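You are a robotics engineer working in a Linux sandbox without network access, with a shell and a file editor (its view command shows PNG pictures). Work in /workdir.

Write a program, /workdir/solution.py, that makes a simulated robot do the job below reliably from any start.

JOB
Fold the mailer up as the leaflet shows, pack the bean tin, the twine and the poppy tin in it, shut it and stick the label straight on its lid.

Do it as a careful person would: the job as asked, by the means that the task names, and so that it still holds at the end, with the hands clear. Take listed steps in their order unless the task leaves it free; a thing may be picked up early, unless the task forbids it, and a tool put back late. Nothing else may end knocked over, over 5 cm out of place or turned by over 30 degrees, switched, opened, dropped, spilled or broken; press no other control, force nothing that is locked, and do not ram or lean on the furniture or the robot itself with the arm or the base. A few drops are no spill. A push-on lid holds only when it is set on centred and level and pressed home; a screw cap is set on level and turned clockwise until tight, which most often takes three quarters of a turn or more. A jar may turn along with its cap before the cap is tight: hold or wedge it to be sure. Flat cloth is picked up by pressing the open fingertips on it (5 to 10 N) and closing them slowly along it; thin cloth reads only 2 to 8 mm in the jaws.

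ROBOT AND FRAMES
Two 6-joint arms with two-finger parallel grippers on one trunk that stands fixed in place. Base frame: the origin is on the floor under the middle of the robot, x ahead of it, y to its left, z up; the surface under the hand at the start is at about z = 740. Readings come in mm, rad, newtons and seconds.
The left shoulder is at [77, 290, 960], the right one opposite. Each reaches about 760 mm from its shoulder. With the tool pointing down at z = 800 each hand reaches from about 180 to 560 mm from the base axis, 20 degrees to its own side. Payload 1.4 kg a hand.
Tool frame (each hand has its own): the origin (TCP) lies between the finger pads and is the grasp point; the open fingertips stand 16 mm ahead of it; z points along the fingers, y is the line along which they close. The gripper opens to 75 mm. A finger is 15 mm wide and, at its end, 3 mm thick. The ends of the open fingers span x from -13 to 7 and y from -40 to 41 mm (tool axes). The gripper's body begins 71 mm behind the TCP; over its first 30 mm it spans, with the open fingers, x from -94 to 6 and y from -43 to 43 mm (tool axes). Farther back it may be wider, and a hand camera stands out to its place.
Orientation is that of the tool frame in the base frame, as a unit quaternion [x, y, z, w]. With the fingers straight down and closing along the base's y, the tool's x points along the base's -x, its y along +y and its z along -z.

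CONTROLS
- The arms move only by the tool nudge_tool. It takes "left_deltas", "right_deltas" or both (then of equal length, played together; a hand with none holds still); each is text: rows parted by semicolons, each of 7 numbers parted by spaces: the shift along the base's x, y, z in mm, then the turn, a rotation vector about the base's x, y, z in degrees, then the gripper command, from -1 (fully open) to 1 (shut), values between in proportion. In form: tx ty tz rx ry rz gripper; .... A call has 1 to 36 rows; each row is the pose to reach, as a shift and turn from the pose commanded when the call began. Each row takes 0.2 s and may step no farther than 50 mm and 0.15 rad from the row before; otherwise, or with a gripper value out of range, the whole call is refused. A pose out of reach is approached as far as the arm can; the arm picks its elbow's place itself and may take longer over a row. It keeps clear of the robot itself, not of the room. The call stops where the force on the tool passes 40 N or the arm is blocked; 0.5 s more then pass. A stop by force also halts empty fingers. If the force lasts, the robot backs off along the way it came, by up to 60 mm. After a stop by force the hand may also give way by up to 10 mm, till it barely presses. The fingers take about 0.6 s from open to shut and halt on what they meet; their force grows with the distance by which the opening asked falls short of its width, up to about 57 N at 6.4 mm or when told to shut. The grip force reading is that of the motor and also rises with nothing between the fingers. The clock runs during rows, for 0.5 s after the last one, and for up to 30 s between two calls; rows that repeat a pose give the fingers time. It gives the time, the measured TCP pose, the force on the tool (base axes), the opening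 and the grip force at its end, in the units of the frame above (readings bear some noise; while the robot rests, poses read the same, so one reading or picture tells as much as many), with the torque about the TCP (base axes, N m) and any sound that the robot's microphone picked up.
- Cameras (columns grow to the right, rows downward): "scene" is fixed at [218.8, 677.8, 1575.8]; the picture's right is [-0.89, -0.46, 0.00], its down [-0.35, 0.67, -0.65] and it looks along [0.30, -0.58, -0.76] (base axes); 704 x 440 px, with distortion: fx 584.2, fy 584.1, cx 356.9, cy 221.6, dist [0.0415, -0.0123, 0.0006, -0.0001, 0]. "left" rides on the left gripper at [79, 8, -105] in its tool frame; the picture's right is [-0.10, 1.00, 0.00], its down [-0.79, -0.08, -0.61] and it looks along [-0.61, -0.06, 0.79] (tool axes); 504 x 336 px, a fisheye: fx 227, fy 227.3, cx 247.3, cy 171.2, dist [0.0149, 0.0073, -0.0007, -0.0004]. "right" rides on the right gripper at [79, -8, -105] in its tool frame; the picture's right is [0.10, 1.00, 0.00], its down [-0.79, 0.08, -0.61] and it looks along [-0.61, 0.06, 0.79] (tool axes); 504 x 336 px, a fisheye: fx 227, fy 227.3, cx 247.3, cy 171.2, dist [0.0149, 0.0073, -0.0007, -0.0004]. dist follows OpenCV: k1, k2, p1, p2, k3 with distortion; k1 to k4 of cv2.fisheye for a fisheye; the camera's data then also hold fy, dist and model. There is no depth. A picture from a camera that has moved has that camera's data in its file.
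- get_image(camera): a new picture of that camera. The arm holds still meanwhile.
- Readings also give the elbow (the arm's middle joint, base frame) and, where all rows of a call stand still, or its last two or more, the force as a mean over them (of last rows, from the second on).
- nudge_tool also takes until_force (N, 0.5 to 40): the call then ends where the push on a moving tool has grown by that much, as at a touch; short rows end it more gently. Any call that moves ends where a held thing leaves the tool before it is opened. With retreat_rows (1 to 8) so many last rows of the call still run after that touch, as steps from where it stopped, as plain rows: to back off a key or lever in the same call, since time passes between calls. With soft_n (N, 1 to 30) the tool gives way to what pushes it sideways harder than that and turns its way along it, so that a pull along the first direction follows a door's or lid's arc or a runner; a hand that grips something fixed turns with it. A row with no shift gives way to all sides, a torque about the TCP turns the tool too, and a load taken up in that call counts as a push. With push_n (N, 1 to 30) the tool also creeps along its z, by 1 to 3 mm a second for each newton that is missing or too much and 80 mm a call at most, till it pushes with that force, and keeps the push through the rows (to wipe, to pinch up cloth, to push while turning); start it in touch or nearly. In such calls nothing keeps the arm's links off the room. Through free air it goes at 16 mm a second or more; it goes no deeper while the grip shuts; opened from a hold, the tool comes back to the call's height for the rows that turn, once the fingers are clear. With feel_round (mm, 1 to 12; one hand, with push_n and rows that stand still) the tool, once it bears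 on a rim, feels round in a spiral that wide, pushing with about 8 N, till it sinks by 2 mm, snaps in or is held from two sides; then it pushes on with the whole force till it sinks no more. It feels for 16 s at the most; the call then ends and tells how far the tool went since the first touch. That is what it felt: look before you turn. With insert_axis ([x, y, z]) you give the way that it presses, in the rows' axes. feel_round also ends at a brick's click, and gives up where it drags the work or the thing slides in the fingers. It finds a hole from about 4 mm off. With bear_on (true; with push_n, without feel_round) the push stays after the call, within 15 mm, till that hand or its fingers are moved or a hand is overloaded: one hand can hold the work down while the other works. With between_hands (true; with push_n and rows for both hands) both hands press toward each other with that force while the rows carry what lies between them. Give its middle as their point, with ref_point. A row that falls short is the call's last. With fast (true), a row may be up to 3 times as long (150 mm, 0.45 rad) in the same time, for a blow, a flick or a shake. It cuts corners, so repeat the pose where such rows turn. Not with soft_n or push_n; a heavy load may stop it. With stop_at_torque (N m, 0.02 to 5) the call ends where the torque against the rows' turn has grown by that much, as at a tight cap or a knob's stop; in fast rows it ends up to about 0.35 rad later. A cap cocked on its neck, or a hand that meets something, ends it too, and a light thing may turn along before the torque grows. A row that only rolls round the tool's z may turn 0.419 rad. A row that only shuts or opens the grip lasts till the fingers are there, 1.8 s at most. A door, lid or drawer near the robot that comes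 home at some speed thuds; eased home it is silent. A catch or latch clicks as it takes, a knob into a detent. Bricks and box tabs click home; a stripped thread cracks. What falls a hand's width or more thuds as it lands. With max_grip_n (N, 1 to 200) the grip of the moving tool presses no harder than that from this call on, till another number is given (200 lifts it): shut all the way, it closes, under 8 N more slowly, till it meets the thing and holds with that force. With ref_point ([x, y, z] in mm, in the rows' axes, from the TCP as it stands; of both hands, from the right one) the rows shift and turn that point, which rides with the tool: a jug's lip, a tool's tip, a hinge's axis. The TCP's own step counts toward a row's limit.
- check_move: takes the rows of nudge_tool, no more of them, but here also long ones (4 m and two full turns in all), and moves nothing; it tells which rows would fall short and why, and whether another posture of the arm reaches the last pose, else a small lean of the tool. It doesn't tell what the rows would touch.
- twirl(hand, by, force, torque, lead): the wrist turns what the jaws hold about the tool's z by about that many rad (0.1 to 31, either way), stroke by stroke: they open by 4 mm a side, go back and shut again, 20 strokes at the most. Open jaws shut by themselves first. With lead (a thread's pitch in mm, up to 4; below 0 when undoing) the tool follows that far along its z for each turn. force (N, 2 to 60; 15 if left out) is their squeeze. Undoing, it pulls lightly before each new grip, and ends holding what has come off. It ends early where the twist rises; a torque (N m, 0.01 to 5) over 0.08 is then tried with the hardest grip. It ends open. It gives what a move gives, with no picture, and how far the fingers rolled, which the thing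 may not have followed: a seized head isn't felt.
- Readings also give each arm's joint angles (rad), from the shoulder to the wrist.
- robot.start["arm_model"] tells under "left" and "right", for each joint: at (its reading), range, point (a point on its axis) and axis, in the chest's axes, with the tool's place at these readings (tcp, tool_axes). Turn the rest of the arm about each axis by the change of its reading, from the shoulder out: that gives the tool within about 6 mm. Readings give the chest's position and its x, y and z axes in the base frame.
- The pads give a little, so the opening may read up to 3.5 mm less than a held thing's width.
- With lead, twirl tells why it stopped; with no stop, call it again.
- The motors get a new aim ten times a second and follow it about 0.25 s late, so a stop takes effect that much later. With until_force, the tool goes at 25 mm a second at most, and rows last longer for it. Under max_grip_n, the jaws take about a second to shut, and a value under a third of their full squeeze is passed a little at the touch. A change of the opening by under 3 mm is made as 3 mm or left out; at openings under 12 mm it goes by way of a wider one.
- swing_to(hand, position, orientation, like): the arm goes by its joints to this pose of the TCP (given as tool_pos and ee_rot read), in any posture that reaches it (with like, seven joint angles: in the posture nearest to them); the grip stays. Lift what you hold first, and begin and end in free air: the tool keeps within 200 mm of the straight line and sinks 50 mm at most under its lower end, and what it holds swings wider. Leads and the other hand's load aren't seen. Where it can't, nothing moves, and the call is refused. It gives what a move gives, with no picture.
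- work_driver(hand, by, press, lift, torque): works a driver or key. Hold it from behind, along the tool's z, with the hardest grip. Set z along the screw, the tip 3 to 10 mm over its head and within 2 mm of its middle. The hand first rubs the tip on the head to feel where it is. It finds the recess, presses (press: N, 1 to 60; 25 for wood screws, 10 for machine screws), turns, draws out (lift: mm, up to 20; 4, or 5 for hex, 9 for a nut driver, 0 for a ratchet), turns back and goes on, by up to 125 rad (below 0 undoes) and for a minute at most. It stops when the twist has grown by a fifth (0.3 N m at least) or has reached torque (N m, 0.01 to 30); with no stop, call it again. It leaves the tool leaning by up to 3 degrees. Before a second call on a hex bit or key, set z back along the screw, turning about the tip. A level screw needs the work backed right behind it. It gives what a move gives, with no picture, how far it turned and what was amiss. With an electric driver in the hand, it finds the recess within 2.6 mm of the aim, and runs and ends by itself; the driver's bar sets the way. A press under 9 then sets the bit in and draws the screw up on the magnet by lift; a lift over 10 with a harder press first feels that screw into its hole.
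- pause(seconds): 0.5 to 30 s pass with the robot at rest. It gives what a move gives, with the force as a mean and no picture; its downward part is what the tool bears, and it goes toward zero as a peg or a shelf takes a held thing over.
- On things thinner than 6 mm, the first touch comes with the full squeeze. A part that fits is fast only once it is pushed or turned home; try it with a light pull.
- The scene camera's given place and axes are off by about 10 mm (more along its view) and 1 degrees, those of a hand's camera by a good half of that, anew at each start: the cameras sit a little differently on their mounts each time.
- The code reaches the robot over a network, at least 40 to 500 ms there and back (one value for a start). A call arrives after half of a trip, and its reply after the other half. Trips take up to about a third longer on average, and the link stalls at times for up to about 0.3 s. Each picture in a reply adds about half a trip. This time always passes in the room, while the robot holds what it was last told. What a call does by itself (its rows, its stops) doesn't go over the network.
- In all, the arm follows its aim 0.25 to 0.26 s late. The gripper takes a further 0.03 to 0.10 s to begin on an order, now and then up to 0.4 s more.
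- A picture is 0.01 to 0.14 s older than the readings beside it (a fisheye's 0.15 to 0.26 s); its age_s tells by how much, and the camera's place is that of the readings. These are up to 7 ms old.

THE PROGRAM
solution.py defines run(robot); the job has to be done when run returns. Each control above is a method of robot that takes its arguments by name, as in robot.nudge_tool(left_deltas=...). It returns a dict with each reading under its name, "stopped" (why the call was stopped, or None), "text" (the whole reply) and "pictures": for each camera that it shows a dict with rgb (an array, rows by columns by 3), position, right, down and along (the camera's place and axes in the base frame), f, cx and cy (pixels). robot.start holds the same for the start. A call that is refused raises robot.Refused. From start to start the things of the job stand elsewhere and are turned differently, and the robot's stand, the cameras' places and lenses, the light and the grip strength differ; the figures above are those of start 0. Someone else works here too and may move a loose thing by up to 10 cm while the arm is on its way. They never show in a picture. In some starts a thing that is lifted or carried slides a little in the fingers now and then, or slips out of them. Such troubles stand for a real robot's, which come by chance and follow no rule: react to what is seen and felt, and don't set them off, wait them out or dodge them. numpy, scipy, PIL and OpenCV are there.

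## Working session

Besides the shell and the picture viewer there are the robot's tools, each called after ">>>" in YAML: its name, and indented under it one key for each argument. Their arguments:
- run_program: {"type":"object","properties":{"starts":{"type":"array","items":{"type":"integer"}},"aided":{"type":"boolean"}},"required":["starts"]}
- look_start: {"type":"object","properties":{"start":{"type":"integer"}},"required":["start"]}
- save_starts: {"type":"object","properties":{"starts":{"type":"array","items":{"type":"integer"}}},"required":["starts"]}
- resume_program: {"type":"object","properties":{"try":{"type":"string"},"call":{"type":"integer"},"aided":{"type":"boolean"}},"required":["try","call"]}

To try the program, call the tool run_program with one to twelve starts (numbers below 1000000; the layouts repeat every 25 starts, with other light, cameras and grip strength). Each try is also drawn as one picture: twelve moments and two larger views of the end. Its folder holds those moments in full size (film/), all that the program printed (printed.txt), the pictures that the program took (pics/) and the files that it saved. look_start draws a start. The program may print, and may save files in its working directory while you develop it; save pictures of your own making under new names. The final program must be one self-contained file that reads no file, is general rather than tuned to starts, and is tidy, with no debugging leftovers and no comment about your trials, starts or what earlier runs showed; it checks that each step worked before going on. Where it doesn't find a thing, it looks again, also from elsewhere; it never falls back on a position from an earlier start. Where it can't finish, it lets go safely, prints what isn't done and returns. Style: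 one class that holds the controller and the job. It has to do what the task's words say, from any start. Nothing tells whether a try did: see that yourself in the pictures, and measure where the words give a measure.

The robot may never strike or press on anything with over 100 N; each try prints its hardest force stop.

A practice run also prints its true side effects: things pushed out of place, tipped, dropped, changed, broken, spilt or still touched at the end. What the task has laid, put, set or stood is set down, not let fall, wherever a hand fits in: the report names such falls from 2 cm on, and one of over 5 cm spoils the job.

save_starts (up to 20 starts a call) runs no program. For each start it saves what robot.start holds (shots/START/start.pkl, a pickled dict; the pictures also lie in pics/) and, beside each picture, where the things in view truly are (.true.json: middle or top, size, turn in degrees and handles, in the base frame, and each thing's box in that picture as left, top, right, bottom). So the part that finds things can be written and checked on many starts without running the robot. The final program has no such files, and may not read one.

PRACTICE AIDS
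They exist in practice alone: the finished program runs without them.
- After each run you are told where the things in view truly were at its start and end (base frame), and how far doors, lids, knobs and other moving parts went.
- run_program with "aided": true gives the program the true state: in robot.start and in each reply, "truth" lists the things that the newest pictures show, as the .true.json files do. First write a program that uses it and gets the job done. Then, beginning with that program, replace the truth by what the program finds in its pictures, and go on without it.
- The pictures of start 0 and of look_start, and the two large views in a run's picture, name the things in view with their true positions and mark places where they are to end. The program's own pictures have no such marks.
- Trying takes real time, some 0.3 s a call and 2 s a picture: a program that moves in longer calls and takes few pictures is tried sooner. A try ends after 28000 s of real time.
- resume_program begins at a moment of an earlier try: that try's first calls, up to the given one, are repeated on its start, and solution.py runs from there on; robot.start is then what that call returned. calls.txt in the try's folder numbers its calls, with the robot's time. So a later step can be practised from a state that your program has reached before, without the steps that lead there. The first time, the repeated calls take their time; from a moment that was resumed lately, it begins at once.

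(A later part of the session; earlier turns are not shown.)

View /workdir/pics/a.png

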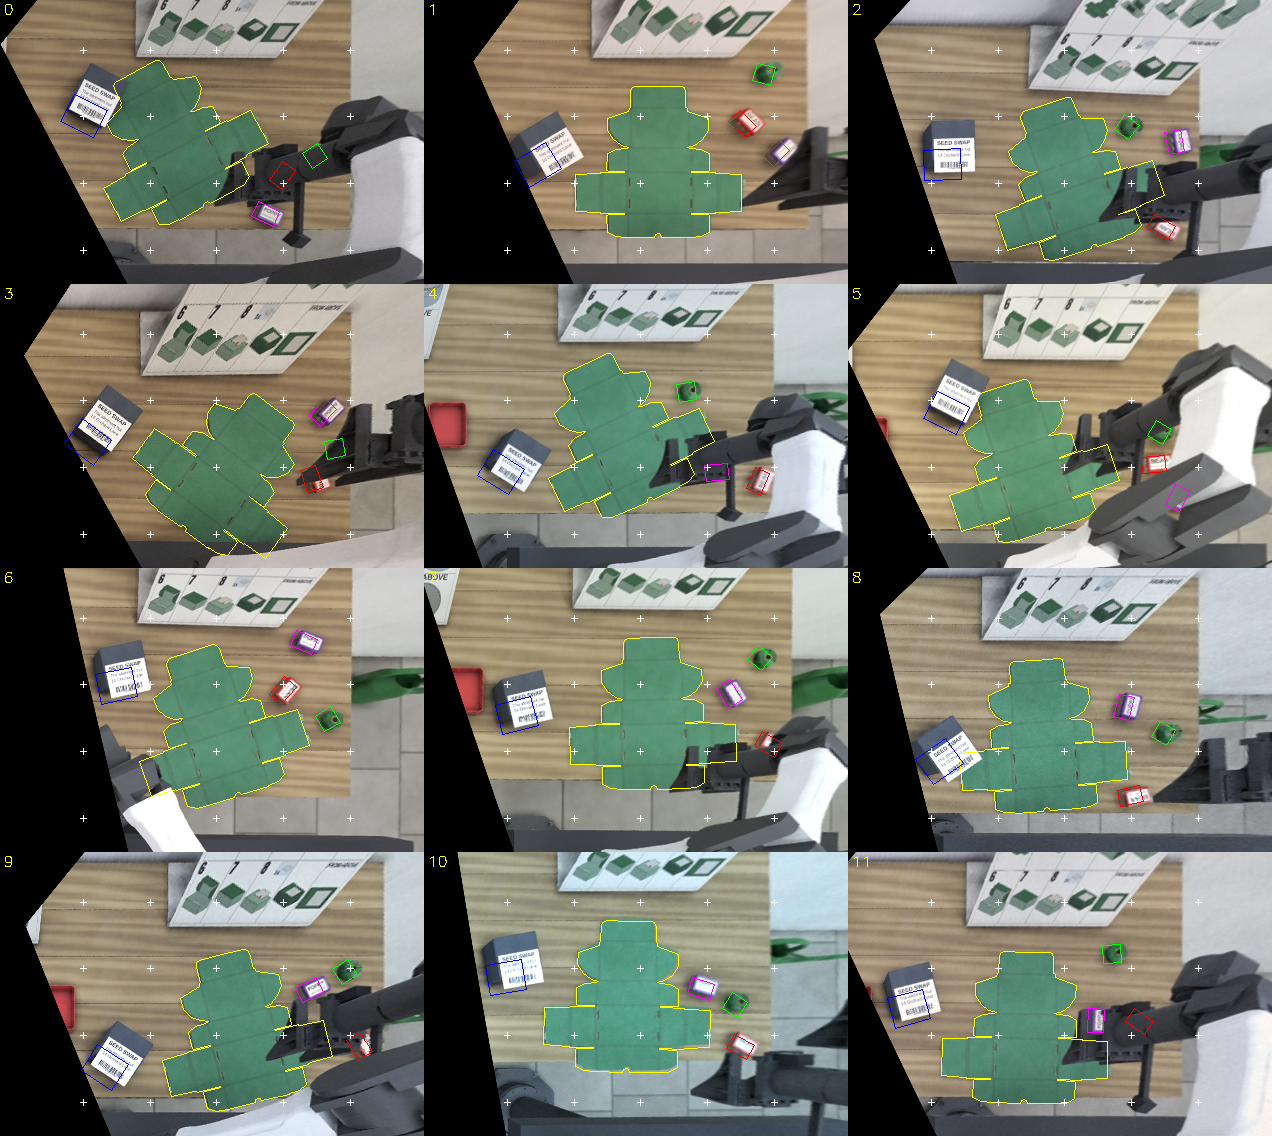

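```bash
cd /workdir; ls dev runs | head -150; wc -l dev/*.py
```

```text
dev:
box.py
cal_004_start1_left.pkl
cal_004_start1_right.pkl
chk.py
core.py
ctl.py
d1.py
dry.py
e10.py
e11.py
e12.py
e13.py
e14.py
e15.py
e2.py
e3.py
e4.py
e5.py
e6.py
e7.py
e8.py
e9.py
fit_004_start1.pkl
fits.pkl
flat.py
geo.py
kin.py
m.sh
mk.sh
mosaic.npy
ops.py
p1.py
plan.py
sheet.py
t1.py
t10.py
t11.py
t12.py
t13.py
t2.py
t3.py
t4.py
t5.py
t6.py
t7.py
t8.py
t9.py
zoom.py

runs:
002_start0
003_start0
004_start1
004_start8
005_start1
006_start1
007_start1
008_start1
009_start1
010_start1
011_start1
012_start1
013_start1
014_start1
015_start1
016_start1
017_start1
018_start1
019_start1
020_start1
021_start1
022_start1
023_start1
024_start1
025_start1
026_start1
027_start1
028_start1
029_start1
030_start1
031_start1
032_start1
033_start1
034_start1
035_start1
036_start1
037_start1
038_start1
039_start1
040_start1
041_start1
042_start1
043_start1
044_start1
045_start1
046_start1
047_start1
048_start1
049_start1
050_start1
051_start1
052_start1
053_start1
054_start1
055_start1
056_start1
057_start1
058_start1
059_start1
060_start1
061_start1
062_start1
063_start1
064_start1
   78 dev/box.py
   37 dev/chk.py
  138 dev/core.py
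  103 dev/ctl.py
   22 dev/d1.py
   53 dev/dry.py
   15 dev/e10.py
   10 dev/e11.py
   15 dev/e12.py
    8 dev/e13.py
    8 dev/e14.py
   15 dev/e15.py
   19 dev/e2.py
   35 dev/e3.py
   31 dev/e4.py
   20 dev/e5.py
    5 dev/e6.py
   20 dev/e7.py
    9 dev/e8.py
    6 dev/e9.py
   46 dev/flat.py
   26 dev/geo.py
   36 dev/kin.py
  182 dev/ops.py
    8 dev/p1.py
   72 dev/plan.py
   12 dev/sheet.py
   18 dev/t1.py
   10 dev/t10.py
   21 dev/t11.py
   14 dev/t12.py
   23 dev/t13.py
   34 dev/t2.py
   16 dev/t3.py
   11 dev/t4.py
   16 dev/t5.py
   43 dev/t6.py
   11 dev/t7.py
   14 dev/t8.py
   24 dev/t9.py
    8 dev/zoom.py
 1292 total
```

```bash
cd /workdir/dev; cat core.py ctl.py geo.py box.py
```

```text
import numpy as np, cv2, time, pickle, json
from scipy.spatial.transform import Rotation as Rot
np.set_printoptions(precision=1,suppress=True,linewidth=160)
HANDS=('left','right')
SIDE={'left':1,'right':-1}
QLO=np.array([-2.583,-1.536,0.035,-1.536,0.035,-2.059]); QHI=np.array([3.019,2.059,3.054,1.536,3.107,2.059])
def unit(v):
    v=np.asarray(v,float); return v/np.linalg.norm(v)
def rv(v): return Rot.from_rotvec(v).as_matrix()
def rx(a): c,s=np.cos(a),np.sin(a); return np.array([[1,0,0],[0,c,-s],[0,s,c]])
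def ry(a): c,s=np.cos(a),np.sin(a); return np.array([[c,0,s],[0,1,0],[-s,0,c]])
def rz(a): c,s=np.cos(a),np.sin(a); return np.array([[c,-s,0],[s,c,0],[0,0,1]])
def logr(R): return Rot.from_matrix(R).as_rotvec()
D=np.radians
TOOL0=np.array([[0,0,1.],[0,1,0],[-1,0,0]])
L1=264.; L2=np.hypot(245,60); A2=np.arctan2(60,245); L3=74.; L4=166.4; OFF=44.
def fk(h,q,full=False):
    s=SIDE[h]; R1=rz(-s*q[0]); p1=np.array([60.2,300.*s,960]); p2=p1+R1@[20,0,0]
    R2=R1@ry(q[1]); p3=p2+R2@[0,0,L1]
    R3=R2@ry(q[2]-np.pi/2); p4=p3+R3@[245,0,60]
    R4=R3@ry(q[3]); w=p4+R4@[L3,0,0]
    R5=R4@rz(s*(q[4]-np.pi/2)); R=R5@rx(-s*q[5])@TOOL0
    p=w+R@[OFF,0,L4]
    if full: return p,R,np.array([p1,p2,p3,p4,w,w]),np.array([[0,0,-s],R1[:,1],R1[:,1],R1[:,1],s*R4[:,2],-s*R5[:,0]])
    return p,R
def ik(h,p,R):
    """joint angles and margin to the limits (rad; below 0: out of reach)"""
    s=SIDE[h]; w=p-R@[OFF,0,L4]-[60.2,300.*s,960]
    yaw=np.arctan2(w[1],w[0]); Rl=rz(-yaw)@R; z=Rl[:,2]
    b=np.arcsin(np.clip(z[1],-1,1)); phi=np.arctan2(-z[2],z[0])
    M=(ry(phi)@rz(b)).T@Rl@TOOL0.T; roll=np.arctan2(M[2,1],M[1,1])
    r=np.hypot(w[0],w[1])-20-L3*np.cos(phi); hh=w[2]+L3*np.sin(phi); d=np.hypot(r,hh)
    c=(d*d-L1*L1-L2*L2)/(2*L1*L2); over=(L1+L2-d)/100
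    e=np.arccos(np.clip(c,-1,1))
    q2=np.arctan2(r,hh)-np.arctan2(L2*np.sin(e),L1+L2*np.cos(e)); q3=e+A2
    q=np.array([-s*yaw,q2,q3,phi-q2-q3+np.pi/2,np.pi/2+s*b,-s*roll])
    return q,min((q-QLO).min(),(QHI-q).min(),over)
def frame(z,y=None,x=None):
    z=unit(z)
    if y is not None:
        x=unit(np.cross(y,z)); y=np.cross(z,x)
    else:
        y=unit(np.cross(z,x)); x=np.cross(y,z)
    return np.column_stack([x,y,z])
CAMP={'left':np.array([79,8,-105.]),'right':np.array([79,-8,-105.])}
def camR(h):
    s=SIDE[h]; return frame([-0.607,-0.0615*s,0.792],x=[-0.1*s,0.995,0])
def project(pic,P,R=None,t=None):
    if R is None: R=np.column_stack([pic['right'],pic['down'],pic['along']]); t=np.array(pic['position'])
    X=(np.asarray(P,float)-t)@R; k=pic['dist']
    if pic['model']=='fisheye':
        r=np.hypot(X[...,0],X[...,1])+1e-9; th=np.arctan2(r,X[...,2]); t2=th*th
        s=th*(1+t2*(k[0]+t2*(k[1]+t2*(k[2]+t2*k[3]))))/r; x=X[...,0]*s; y=X[...,1]*s
    else:
        z=np.maximum(X[...,2],1e-6); a=X[...,0]/z; b=X[...,1]/z; r2=np.minimum(a*a+b*b,2); s=1+r2*(k[0]+r2*(k[1]+r2*k[4]))
        x=a*s+2*k[2]*a*b+k[3]*(r2+2*a*a); y=b*s+k[2]*(r2+2*b*b)+2*k[3]*a*b
    return np.stack([pic['cx']+pic['f']*x,pic['cy']+pic['fy']*y],-1)
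def rays(pic,uv):
    uv=np.asarray(uv,float); x=(uv[...,0]-pic['cx'])/pic['f']; y=(uv[...,1]-pic['cy'])/pic['fy']; k=pic['dist']
    if pic['model']=='fisheye':
        td=np.hypot(x,y)+1e-9; th=td.copy()
        for _ in range(6):
            t2=th*th; th=td/(1+t2*(k[0]+t2*(k[1]+t2*(k[2]+t2*k[3]))))
        s=np.sin(th)/td; return np.stack([x*s,y*s,np.cos(th)],-1)
    a,b=x.copy(),y.copy()
    for _ in range(6):
        r2=a*a+b*b; s=1+r2*(k[0]+r2*(k[1]+r2*k[4]))
        a,b=(x-2*k[2]*a*b-k[3]*(r2+2*a*a))/s,(y-k[2]*(r2+2*b*b)-2*k[3]*a*b)/s
    v=np.stack([a,b,np.ones_like(a)],-1); return v/np.linalg.norm(v,axis=-1,keepdims=True)
def campose(pic):
    R=np.column_stack([pic['right'],pic['down'],pic['along']]); u,_,v=np.linalg.svd(R)
    return u@v,np.array(pic['position'],float)
def q6(r,h): return np.array(r[h+'_joint angles'])[[0,1,3,4,5,6]]
def pose(r,h): return np.array(r[h+'_tool_pos'],float),Rot.from_quat(r[h+'_ee_rot']).as_matrix()
class Dev:
    def __init__(s,robot):
        s.robot=robot; s.r=robot.start; s.log=[]; s.moves=[]; s.truth={}
        s.cmd={h:pose(s.r,h) for h in HANDS}; s.g={h:1-2*s.r[h+'_opening']/75 for h in HANDS}
        s.note(s.r)
    def note(s,r):
        for t in r.get('truth',[]): s.truth[t['name']]=t
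    def pic(s,cam,tag=''):
        r=s.robot.get_image(camera=cam); s.note(r); p=r['pictures'][cam]
        s.log.append(dict(cam=cam,tag=tag,pic=p,r={k:v for k,v in s.r.items() if k not in('pictures',)},truth=r.get('truth'),cmd=dict(s.cmd),nm=len(s.moves)))
        return p
    def save(s): pickle.dump(s.log,open('log.pkl','wb')); pickle.dump(s.moves,open('moves.pkl','wb'))
    def go(s,h,p,R=None,g=None,step=40,rstep=0.13,hold=0,**kw):
        p0,R0=s.cmd[h]; p=np.array(p,float); R=R0 if R is None else R
        if g is not None: s.g[h]=g
        d=p-p0; w=logr(R@R0.T)
        n=int(max(np.linalg.norm(d)/step,np.linalg.norm(w)/rstep))+1
        if n>36-hold:
            s.go(h,p0+d/2,rv(w/2)@R0,g,step,rstep,**kw); return s.go(h,p,R,g,step,rstep,hold,**kw)
        m=min(ik(h,p0+d*k/n,rv(w*k/n)@R0)[1] for k in range(1,n+1))
        if m<0: print('unreachable',h,p,m)
        ks=list(range(1,n+1))+[n]*hold
        rows=';'.join(' '.join('%.2f'%v for v in [*(d*k/n),*np.degrees(w*k/n),np.clip(s.g[h],-1,1)]) for k in ks)
        s.r=s.robot.nudge_tool(**{h+'_deltas':rows},**kw); s.cmd[h]=(p,R)
        ex=[l for l in s.r['text'].split('\n') if not l.startswith(('time','left_','right_','chest','left joints','right joints'))]
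        if ex or s.r['stopped']: print('   >>',s.r['stopped'],ex)
        return s.r
    def rows(s,h,poses,g=None):
        p0,R0=s.cmd[h]
        return ';'.join(' '.join('%.2f'%v for v in [*(p-p0),*np.degrees(logr(R@R0.T)),np.clip(s.g[h],-1,1)]) for p,R in poses)
    def goq(s,h,q,hold=1,n=None,g=None,**kw):
        if g is not None: s.g[h]=g
        q0,_=ik(h,*s.cmd[h])
        if n is None:
            P=[fk(h,q0+(q-q0)*k/20) for k in range(21)]
            n=int(20*max(max(np.linalg.norm(a[0]-b[0])/45,np.linalg.norm(logr(a[1]@b[1].T))/0.14) for a,b in zip(P,P[1:])))+1
        if n+hold>36:
            s.goq(h,(q+q0)/2,0); return s.goq(h,q,hold)
        P=[fk(h,q0+(q-q0)*k/n) for k in list(range(1,n+1))+[n]*hold]
        s.r=s.robot.nudge_tool(**{h+'_deltas':s.rows(h,P)},**kw); s.cmd[h]=P[-1]
        ex=[l for l in s.r['text'].split('\n') if not l.startswith(('time','left_','right_','chest','left joints','right joints','stops so'))]
        if ex or s.r['stopped']: print('   >>',s.r['stopped'],ex)
        s.moves.append((h,q,q6(s.r,h),s.r[h+'_force'],s.r[h+'_moment']))
        return s.r
    def swing(s,h,p,R):
        q,m=ik(h,np.array(p,float),R)
        if m<0: print('unreachable',h,p,m); return None
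        try: s.r=s.robot.swing_to(hand=h,position=[float(v) for v in p],orientation=[float(v) for v in Rot.from_matrix(R).as_quat()],like=[float(v) for v in np.insert(q,2,0)])
        except s.robot.Refused as e:
            print('refused',e); return None
        s.cmd[h]=(np.array(p,float),R); return s.r
    def err(s,h):
        p,R=pose(s.r,h); return p-s.cmd[h][0],np.degrees(logr(R@s.cmd[h][1].T))
def aim(h,p,tilt=0,roll=0,side=0):
    """tool frame leaning outward by tilt, rolled by roll"""
    yaw=np.arctan2(p[1]-300*SIDE[h],p[0]-60)
    return rz(yaw)@ry(D(90-tilt))@rz(D(side))@rx(D(roll))@TOOL0
def watchdog(sec):
    import threading, os, _thread
    def stop():
        _thread.interrupt_main(); time.sleep(30); os._exit(1)
    t=threading.Timer(sec,stop); t.daemon=True; t.start(); return t
def dbg(*a):
    with open('dbg.txt','a') as f: print(*a,file=f)
PLAY=np.array([9,29,20,18,17,18])*1e-3; BIAS=np.array([0,-4,-2,0,0,0])*1e-3
KP=np.array([80,80,80,10,10,10.])
TIP=np.array([-3,0,16.])
def grav(h,q):
    p,R,P,A=fk(h,q,True)
    com=np.array([(P[1]+P[2])/2,(P[2]+P[3])/2,(P[3]+P[4])/2,P[4]+R[:,2]*20,P[4]+R[:,2]*80+R[:,0]*5]); m=np.array([1.47,0.98,0.47,0.40,0.7])
    tau=np.zeros(6)
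    for j in range(1,6):
        d=m[j-1:]@(com[j-1:]-P[j])/1000; tau[j]=-9.81*(A[j,0]*d[1]-A[j,1]*d[0])
    return tau
class Ctl(Dev):
    def __init__(s,robot,cal):
        super().__init__(robot); s.x=cal; s.lead={h:np.zeros(6) for h in HANDS}; s.q={h:q6(s.r,h) for h in HANDS}; s.F={h:np.zeros(6) for h in HANDS}
        s.want={h:s.model(h,s.q[h],s.lead[h]) for h in HANDS}; s.n=0; s.band={h:np.array([BIAS-PLAY,BIAS+PLAY]) for h in HANDS}
    def __getstate__(s): return {k:v for k,v in s.__dict__.items() if k not in('robot','log')}
    def cant(s,h,p,m):
        dbg('unreachable',h,p,m)
        if m<-0.15 and hasattr(s,'robot'): raise RuntimeError('unreachable')
    def keep(s):
        import os
        os.makedirs('st',exist_ok=True); pickle.dump(s.__getstate__(),open(f'st/{s.n}.pkl','wb'))
    def mark(s,name):
        dbg('MARK',name,'call',s.n); pickle.dump(s.__getstate__(),open(f'state_{s.n}.pkl','wb'))
    def pic(s,cam,tag=''):
        s.n+=1; p=super().pic(cam,tag); s.log[-1]['true']={h:s.now(h) for h in HANDS}; s.log[-1]['n']=s.n; return p
    def model(s,h,q,dirn):
        x=s.x[h]; tau=grav(h,q)
        p,R=fk(h,q+x[:6]+x[12:18]*tau+x[18:24]*dirn+x[24:30]*np.tanh(tau/0.1)+x[36:42]*(q-[0,.5,1.5,1,1.57,0]))
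        Rb=rv(x[33:36]); b=np.array([60,300*SIDE[h],900]); R=Rb@R
        return Rb@(p-b)+b+x[30:33]+R@TIP,R
    def now(s,h):
        q=ik(h,*pose(s.r,h))[0]; return s.model(h,q,np.tanh((ik(h,*s.cmd[h])[0]-q)/0.008))
    def solve(s,h,p,R,dirn):
        pn,Rn=p-R@TIP,R
        for _ in range(3):
            q,m=ik(h,pn,Rn); pt,Rt=s.model(h,q,dirn); dR=R@Rt.T; pn=pn+(p-R@TIP)-(pt-Rt@TIP); Rn=dR@Rn
        return ik(h,pn,Rn)
    def slack(s,h):
        lo,hi=s.band[h]; return (lo+hi)/2+s.lead[h]*(hi-lo)/2
    def anchor(s,h,turn=False):
        p,R=s.now(h); R=R if turn else s.want[h][1]; s.want[h]=(p,R); s.q[h]=s.solve(h,p,R,s.lead[h])[0]
    def play(s,plan,**kw):
        """plan: hand -> list of (q, grip, force)"""
        n=max(len(v) for v in plan.values()); poses={}
        for h,W in plan.items():
            W=W+[W[-1]]*(n-len(W)); out=[]
            for q,g,F in W:
                s.lead[h]=np.clip(s.lead[h]+(q-s.q[h])/0.002,-1,1); s.q[h]=q
                p,R,P,A=fk(h,q,True); tau=np.cross(A,(p+R@TIP-P)/1000)@F[:3]+A@F[3:]
                out.append((fk(h,np.clip(q+s.slack(h)+tau/KP,QLO+.01,QHI-.01)),g))
            poses[h]=out; s.F[h]=W[-1][2]
        fine={h:[] for h in poses}; last={h:s.cmd[h] for h in poses}
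        for k in range(n):
            m=int(max(max(np.linalg.norm(poses[h][k][0][0]-last[h][0])/48,np.linalg.norm(logr(poses[h][k][0][1]@last[h][1].T))/0.145) for h in poses))+1
            for h in poses:
                (p,R),g=poses[h][k]; p0,R0=last[h]; w=logr(R@R0.T)
                fine[h]+=[((p0+(p-p0)*i/m,rv(w*i/m)@R0),g) for i in range(1,m+1)]; last[h]=(p,R)
        n=len(fine[h])
        for a in range(0,n,36):
            args={}
            for h in fine:
                p0,R0=s.cmd[h]
                args[h+'_deltas']=';'.join(' '.join('%.2f'%v for v in [*(p-p0),*np.degrees(logr(R@R0.T)),g]) for (p,R),g in fine[h][a:a+36])
                s.cmd[h],s.g[h]=fine[h][a:a+36][-1]
            s.r=s.robot.nudge_tool(**args,**kw); s.n+=1; s.note(s.r)
            ex=[l for l in s.r['text'].split('\n') if not l.startswith(('time','left_','right_','chest','left joints','right joints','stops so'))]
            if ex or s.r['stopped']: dbg('   >>',s.robot.n,ex)
            if s.r['stopped'] or 'out of reach' in s.r['text']:
                if not s.r['stopped']: s.lost=getattr(s,'lost',set())|set(fine)
                for h in fine:
                    s.cmd[h]=pose(s.r,h); s.q[h]=q6(s.r,h); s.lead[h]*=0; s.want[h]=s.now(h); s.F[h]=np.zeros(6)
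                s.keep(); return False
        s.keep(); return True
    def track(s,h,way,step=10,rstep=0.1):
        """way: list of dict(p,R,g,F); straight lines between"""
        out=[]; p0,R0=s.want[h]; g=s.g[h]; F0=s.F[h]; q0=s.q[h]; lead=s.lead[h].copy()
        for w in way:
            p=np.array(w.get('p',p0),float); R=w.get('R',R0); g=w.get('g',g); F=np.r_[w.get('F',F0),0,0,0][:6]; d=logr(R@R0.T)
            n=max(int(max(np.linalg.norm(p-p0)/w.get('step',step),np.linalg.norm(d)/rstep))+1,w.get('n',1))
            for k in range(1,n+1):
                q,m=s.solve(h,p0+(p-p0)*k/n,rv(d*k/n)@R0,lead)
                if m<0: s.cant(h,p,m)
                lead=np.clip(lead+(q-q0)/0.002,-1,1); q0=q
                out.append((q,g,F0+(F-F0)*k/n))
            p0,R0,F0=p,R,F
        s.want[h]=(p0,R0); return out
    def joint(s,h,p,R,g=None):
        p=np.array(p,float); q,m=s.solve(h,p,R,np.zeros(6)); q0=s.q[h]; g=s.g[h] if g is None else g
        if m<0: s.cant(h,p,m)
        P=[fk(h,q0+(q-q0)*k/10) for k in range(11)]
        n=int(10*max(max(np.linalg.norm(a[0]-b[0])/40,np.linalg.norm(logr(a[1]@b[1].T))/0.12) for a,b in zip(P,P[1:])))+1
        s.want[h]=(p,R); return [(q0+(q-q0)*k/n,g,np.zeros(6)) for k in list(range(1,n+1))]
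    def to(s,h,p,R,g=None): return s.play({h:s.joint(h,p,R,g)})
    def do(s,h,*way,**kw):
        st={k:kw.pop(k) for k in('step','rstep') if k in kw}; return s.play({h:s.track(h,way,**st)},**kw)
    def rep(s,h,tag=''):
        p,R=s.now(h); dbg(s.n,tag,h,'at',p,'err',p-s.want[h][0],np.degrees(logr(R@s.want[h][1].T)),'F',s.r[h+'_force'],'op',s.r[h+'_opening'])
    def angles(s,*names):
        T={t['name']:t for t in s.r.get('truth',[])}
        m=T.get('mailer')
        dbg('      ',{k.replace('mailer ',''):t['now'] for k,t in T.items() if 'now' in t and abs(t['now'])>0.9},m and (m['centre'],m['yaw'],m['tilt']))
def resume(robot,path):
    s=Ctl.__new__(Ctl); s.__dict__.update(pickle.load(open(path,'rb'))); s.robot=robot; s.log=[]; s.r=robot.start; return s
NAT=np.diag([-1.,1,-1])
def lean(dx=0,dy=0,roll=0): return rv(D([dy,-dx,0]))@rz(D(roll))@NAT
def rect(x0,x1,y0,y1): return [(x0,y0),(x1,y0),(x1,y1),(x0,y1)]
def sym(half): return half+[(x,-y) for x,y in half[::-1]]
# name: parent, hinge point, hinge axis, outline
PANELS={'base':(None,None,None,rect(-61.3,61.3,-98.9,98.9)),
 'front':('base',(-61.3,0),(0,1),sym([(-61.3,95.2),(-134.3,95.2),(-134.3,10.6),(-126.8,7.3),(-123.8,.1)])),
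 'back':('base',(61.3,0),(0,-1),rect(61.3,134.2,-95.2,95.2)),
 'lid':('back',(134.2,0),(0,-1),rect(134.2,253.7,-87.2,87.2)),
 'tuck':('lid',(253.7,0),(0,-1),sym([(253.7,83),(305,82.3),(315.5,78),(319.7,68)]))}
for s_,n_ in((1,'L'),(-1,'R')):
    m_=lambda pts:[(x,s_*y) for x,y in pts]
    ear_=[(65,95.2),(65,150),(67.5,153.3),(118,153),(131,128),(133,95.2)]
    PANELS['fear'+n_]=('front',(0,s_*95.2),(s_,0),m_([(-x,y) for x,y in ear_]))
    PANELS['bear'+n_]=('back',(0,s_*95.2),(s_,0),m_(ear_))
    PANELS['wing'+n_]=('lid',(0,s_*87.2),(s_,0),m_([(137,87.2),(143,110),(160,132.5),(187,150.6),(223,150.6),(245,87.2)]))
    PANELS['outer'+n_]=('base',(0,s_*98.9),(s_,0),m_(rect(-62,62,98.9,171.8)))
    PANELS['top'+n_]=('outer'+n_,(0,s_*171.8),(s_,0),m_(rect(-58.7,58.7,171.8,178.5)))
    PANELS['inner'+n_]=('top'+n_,(0,s_*178.5),(s_,0),m_([(-58.5,178.5),(58.5,178.5),(56,249),(-56,249)]))
def frames(ang):
    F={}
    for n,(par,pt,ax,_) in PANELS.items():
        if par is None: F[n]=(np.eye(3),np.zeros(3)); continue
        R0,t0=F[par]; Rh=rv(np.r_[ax,0]*D(ang.get(n,0))); p=np.r_[pt,0.]
        F[n]=(R0@Rh,t0+R0@(p-Rh@p))
    return F
OTHER={'left':'right','right':'left'}
def own(v): return v if np.ndim(v)==2 else lean(v[0],-v[1],v[2])
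class Counter:
    def __init__(s,robot,n): s.robot=robot; s.n=n; s.Refused=robot.Refused; s.start=robot.start
    def __getattr__(s,k):
        f=getattr(s.robot,k)
        def g(**kw):
            s.n+=1; return f(**kw)
        return g
class Box(Ctl):
    def keep(s):
        s.calls=s.robot.n; pickle.dump(s.__getstate__(),open(f'state_{s.calls}.pkl','wb'))
    def mark(s,name):
        s.calls=s.robot.n; dbg('MARK',name,'call',s.calls); pickle.dump(s.__getstate__(),open(f'state_{name}.pkl','wb'))
    def locate(s):
        T=s.truth; m=T['mailer']; s.c=np.array([m['centre'][0],m['centre'][1],741.5]); s.B=rz(D(m['yaw']+90)); 
    def way(s,h,at=None,lean_=None,gap=None,push=None,off=0,twist=(0,0,0),**kw):
        k=SIDE[h]; w=dict(kw)
        if lean_ is not None: s.lean[h]=lean_
        M=np.diag([1.,k,1]); w['R']=s.B@M@own(s.lean[h])@M
        if at is not None: w['p']=s.c+s.B@(np.array(at,float)*[1,k,1])-w['R'][:,1]*k*off
        if gap is not None: w['g']=1-2*gap/75
        if push is not None: w['F']=np.r_[s.B@M@push,k*s.B@M@twist]
        return w
    def mv(s,h,*steps,**kw):
        return s.do(h,*[s.way(h,**st) for st in steps],**kw)
    def fly(s,h,at,lean_,gap=None,off=0):
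        if h in getattr(s,'lost',()):
            s.lost.discard(h); s.swing(h,*pose(s.r,h)); dbg('resync',h)
        w=s.way(h,at,lean_,gap,off=off); return s.to(h,w['p'],w['R'],w.get('g'))
    def firm(s,h,step,limit=4,gain=0.7):
        """a step with the extra push that the lag of the steps before has asked for"""
        w=s.way(h,**step); w['F']=w.get('F',np.zeros(6))+np.r_[s.extra,0,0,0]; s.do(h,w,dict(n=1))
        p,R,P,A=fk(h,s.q[h],True); J=np.cross(A,(p+R@TIP-P)/1000); C=J.T@(J/KP[:,None])
        e=s.want[h][0]-s.now(h)[0]; e*=max(0,1-2/(np.linalg.norm(e)+1e-9))
        F=s.extra+gain*np.linalg.solve(C+np.eye(3)*1.5e-3,e/1000); s.extra=F*min(1,limit/(np.linalg.norm(F)+1e-9))
    def where(s,h):
        p,R=s.now(h); return s.B.T@(p-s.c)*[1,SIDE[h],1]
    def rise(s,h,z):
        p,R=s.want[h]; s.do(h,dict(F=[0,0,0]),dict(p=[p[0],p[1],s.c[2]+z],step=25))
    def note(s,r):
        T=r.get('truth',[]); m={t['name']:t for t in T}
        for w,kids in(('back',('lid','left back ear','right back ear')),('front',('left front ear','right front ear'))):
            for k in kids:
                t=m.get('mailer '+k)
                if t and 'mailer %s wall'%w not in m and hasattr(s,'B'):
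                    if k=='lid': v=s.B.T@(t['pivot']-s.c)-[61.3,0,0]
                    else: v=s.B.T@t['axis']; v=v*np.sign(v[2]+1e-6)*[1 if w=='back' else -1,1,1]
                    if v[2]>0.1: m['mailer %s wall'%w]=u=dict(name='mailer %s wall'%w,now=np.degrees(np.arctan2(v[2],v[0]))); T.append(u)
        s.clicks=getattr(s,'clicks',0)+r.get('text','').count('click'); super().note(r)
    def say(s,tag,h=None):
        m={t['name']:t for t in s.r.get('truth',[])}
        a={k.replace('mailer ','').replace('left ','L').replace('right ','R').replace('wall','').replace('front ear','fe').replace('back ear','be').replace(' ',''):round(t['now']) for k,t in sorted(m.items()) if 'now' in t}
        old=s.__dict__.setdefault('said',{}); a={k:v for k,v in a.items() if abs(v-old.get(k,0))>1.5}; old.update(a)
        b=m.get('mailer'); f=''; b=b and (*map(int,b['centre']),int(b['yaw']+90),b['tilt']); same=b==old.get('box'); old['box']=b
        if h: f='%s at %s err %s F %s op %.0f'%(h[0],np.round(s.where(h)),np.round(s.B.T@(s.now(h)[0]-s.want[h][0])*[1,SIDE[h],1]),np.round(s.r[h+'_force']),s.r[h+'_opening'])
        dbg(s.robot.n,'%.0fs'%s.r['time'],tag,f,' '.join('%s=%d'%kv for kv in a.items()),'' if same else b)
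        if b and b[4]>40: raise RuntimeError('tipped')
    def upright(s,h,at,ahead=12,roll=0):
        k=SIDE[h]; p=s.c+s.B@[at[0],k*at[1],0]; u=s.B.T@unit([p[0]-60,p[1]-300*k,0])
        for t in range(0,40,2):
            v=(ahead+t*u[0],-k*t*u[1],roll); R=s.B@lean(v[0],-k*v[1],k*roll)
            if ik(h,p-R@TIP-[0,0,35],R)[1]>0.1: break
        return v
    def hold(s,h,at,lean_=None,force=11,gap=0,z=60):
        lean_=lean_ or s.upright(h,at)
        s.fly(h,(*at,z),lean_,gap); s.mv(h,S((*at,12),step=20),S((*at,3),step=4),S(push=(0,0,-force),n=3))
def S(at=None,lean_=None,**kw): return dict(at=at,lean_=lean_,**kw)
def on(name,ang,x,y,n=0):
    R,t=frames(ang)[name]; return R@[x,y,n]+t
def begin(robot,state=None,cal='004_start1'):
    if state is None:
        d=Box(Counter(robot,0),{h:pickle.load(open(f'/workdir/dev/cal_{cal}_{h}.pkl','rb')) for h in HANDS}); d.lean={h:(0,0,0) for h in HANDS}; d.locate()
    else:
        import glob
        run,name=state.split('/'); d=Box.__new__(Box); d.__dict__.update(pickle.load(open(glob.glob(f'/workdir/runs/{run}_*/state_{name}.pkl')[0],'rb')))
        d.robot=Counter(robot,d.calls); d.log=[]; d.r=robot.start
    return d
```

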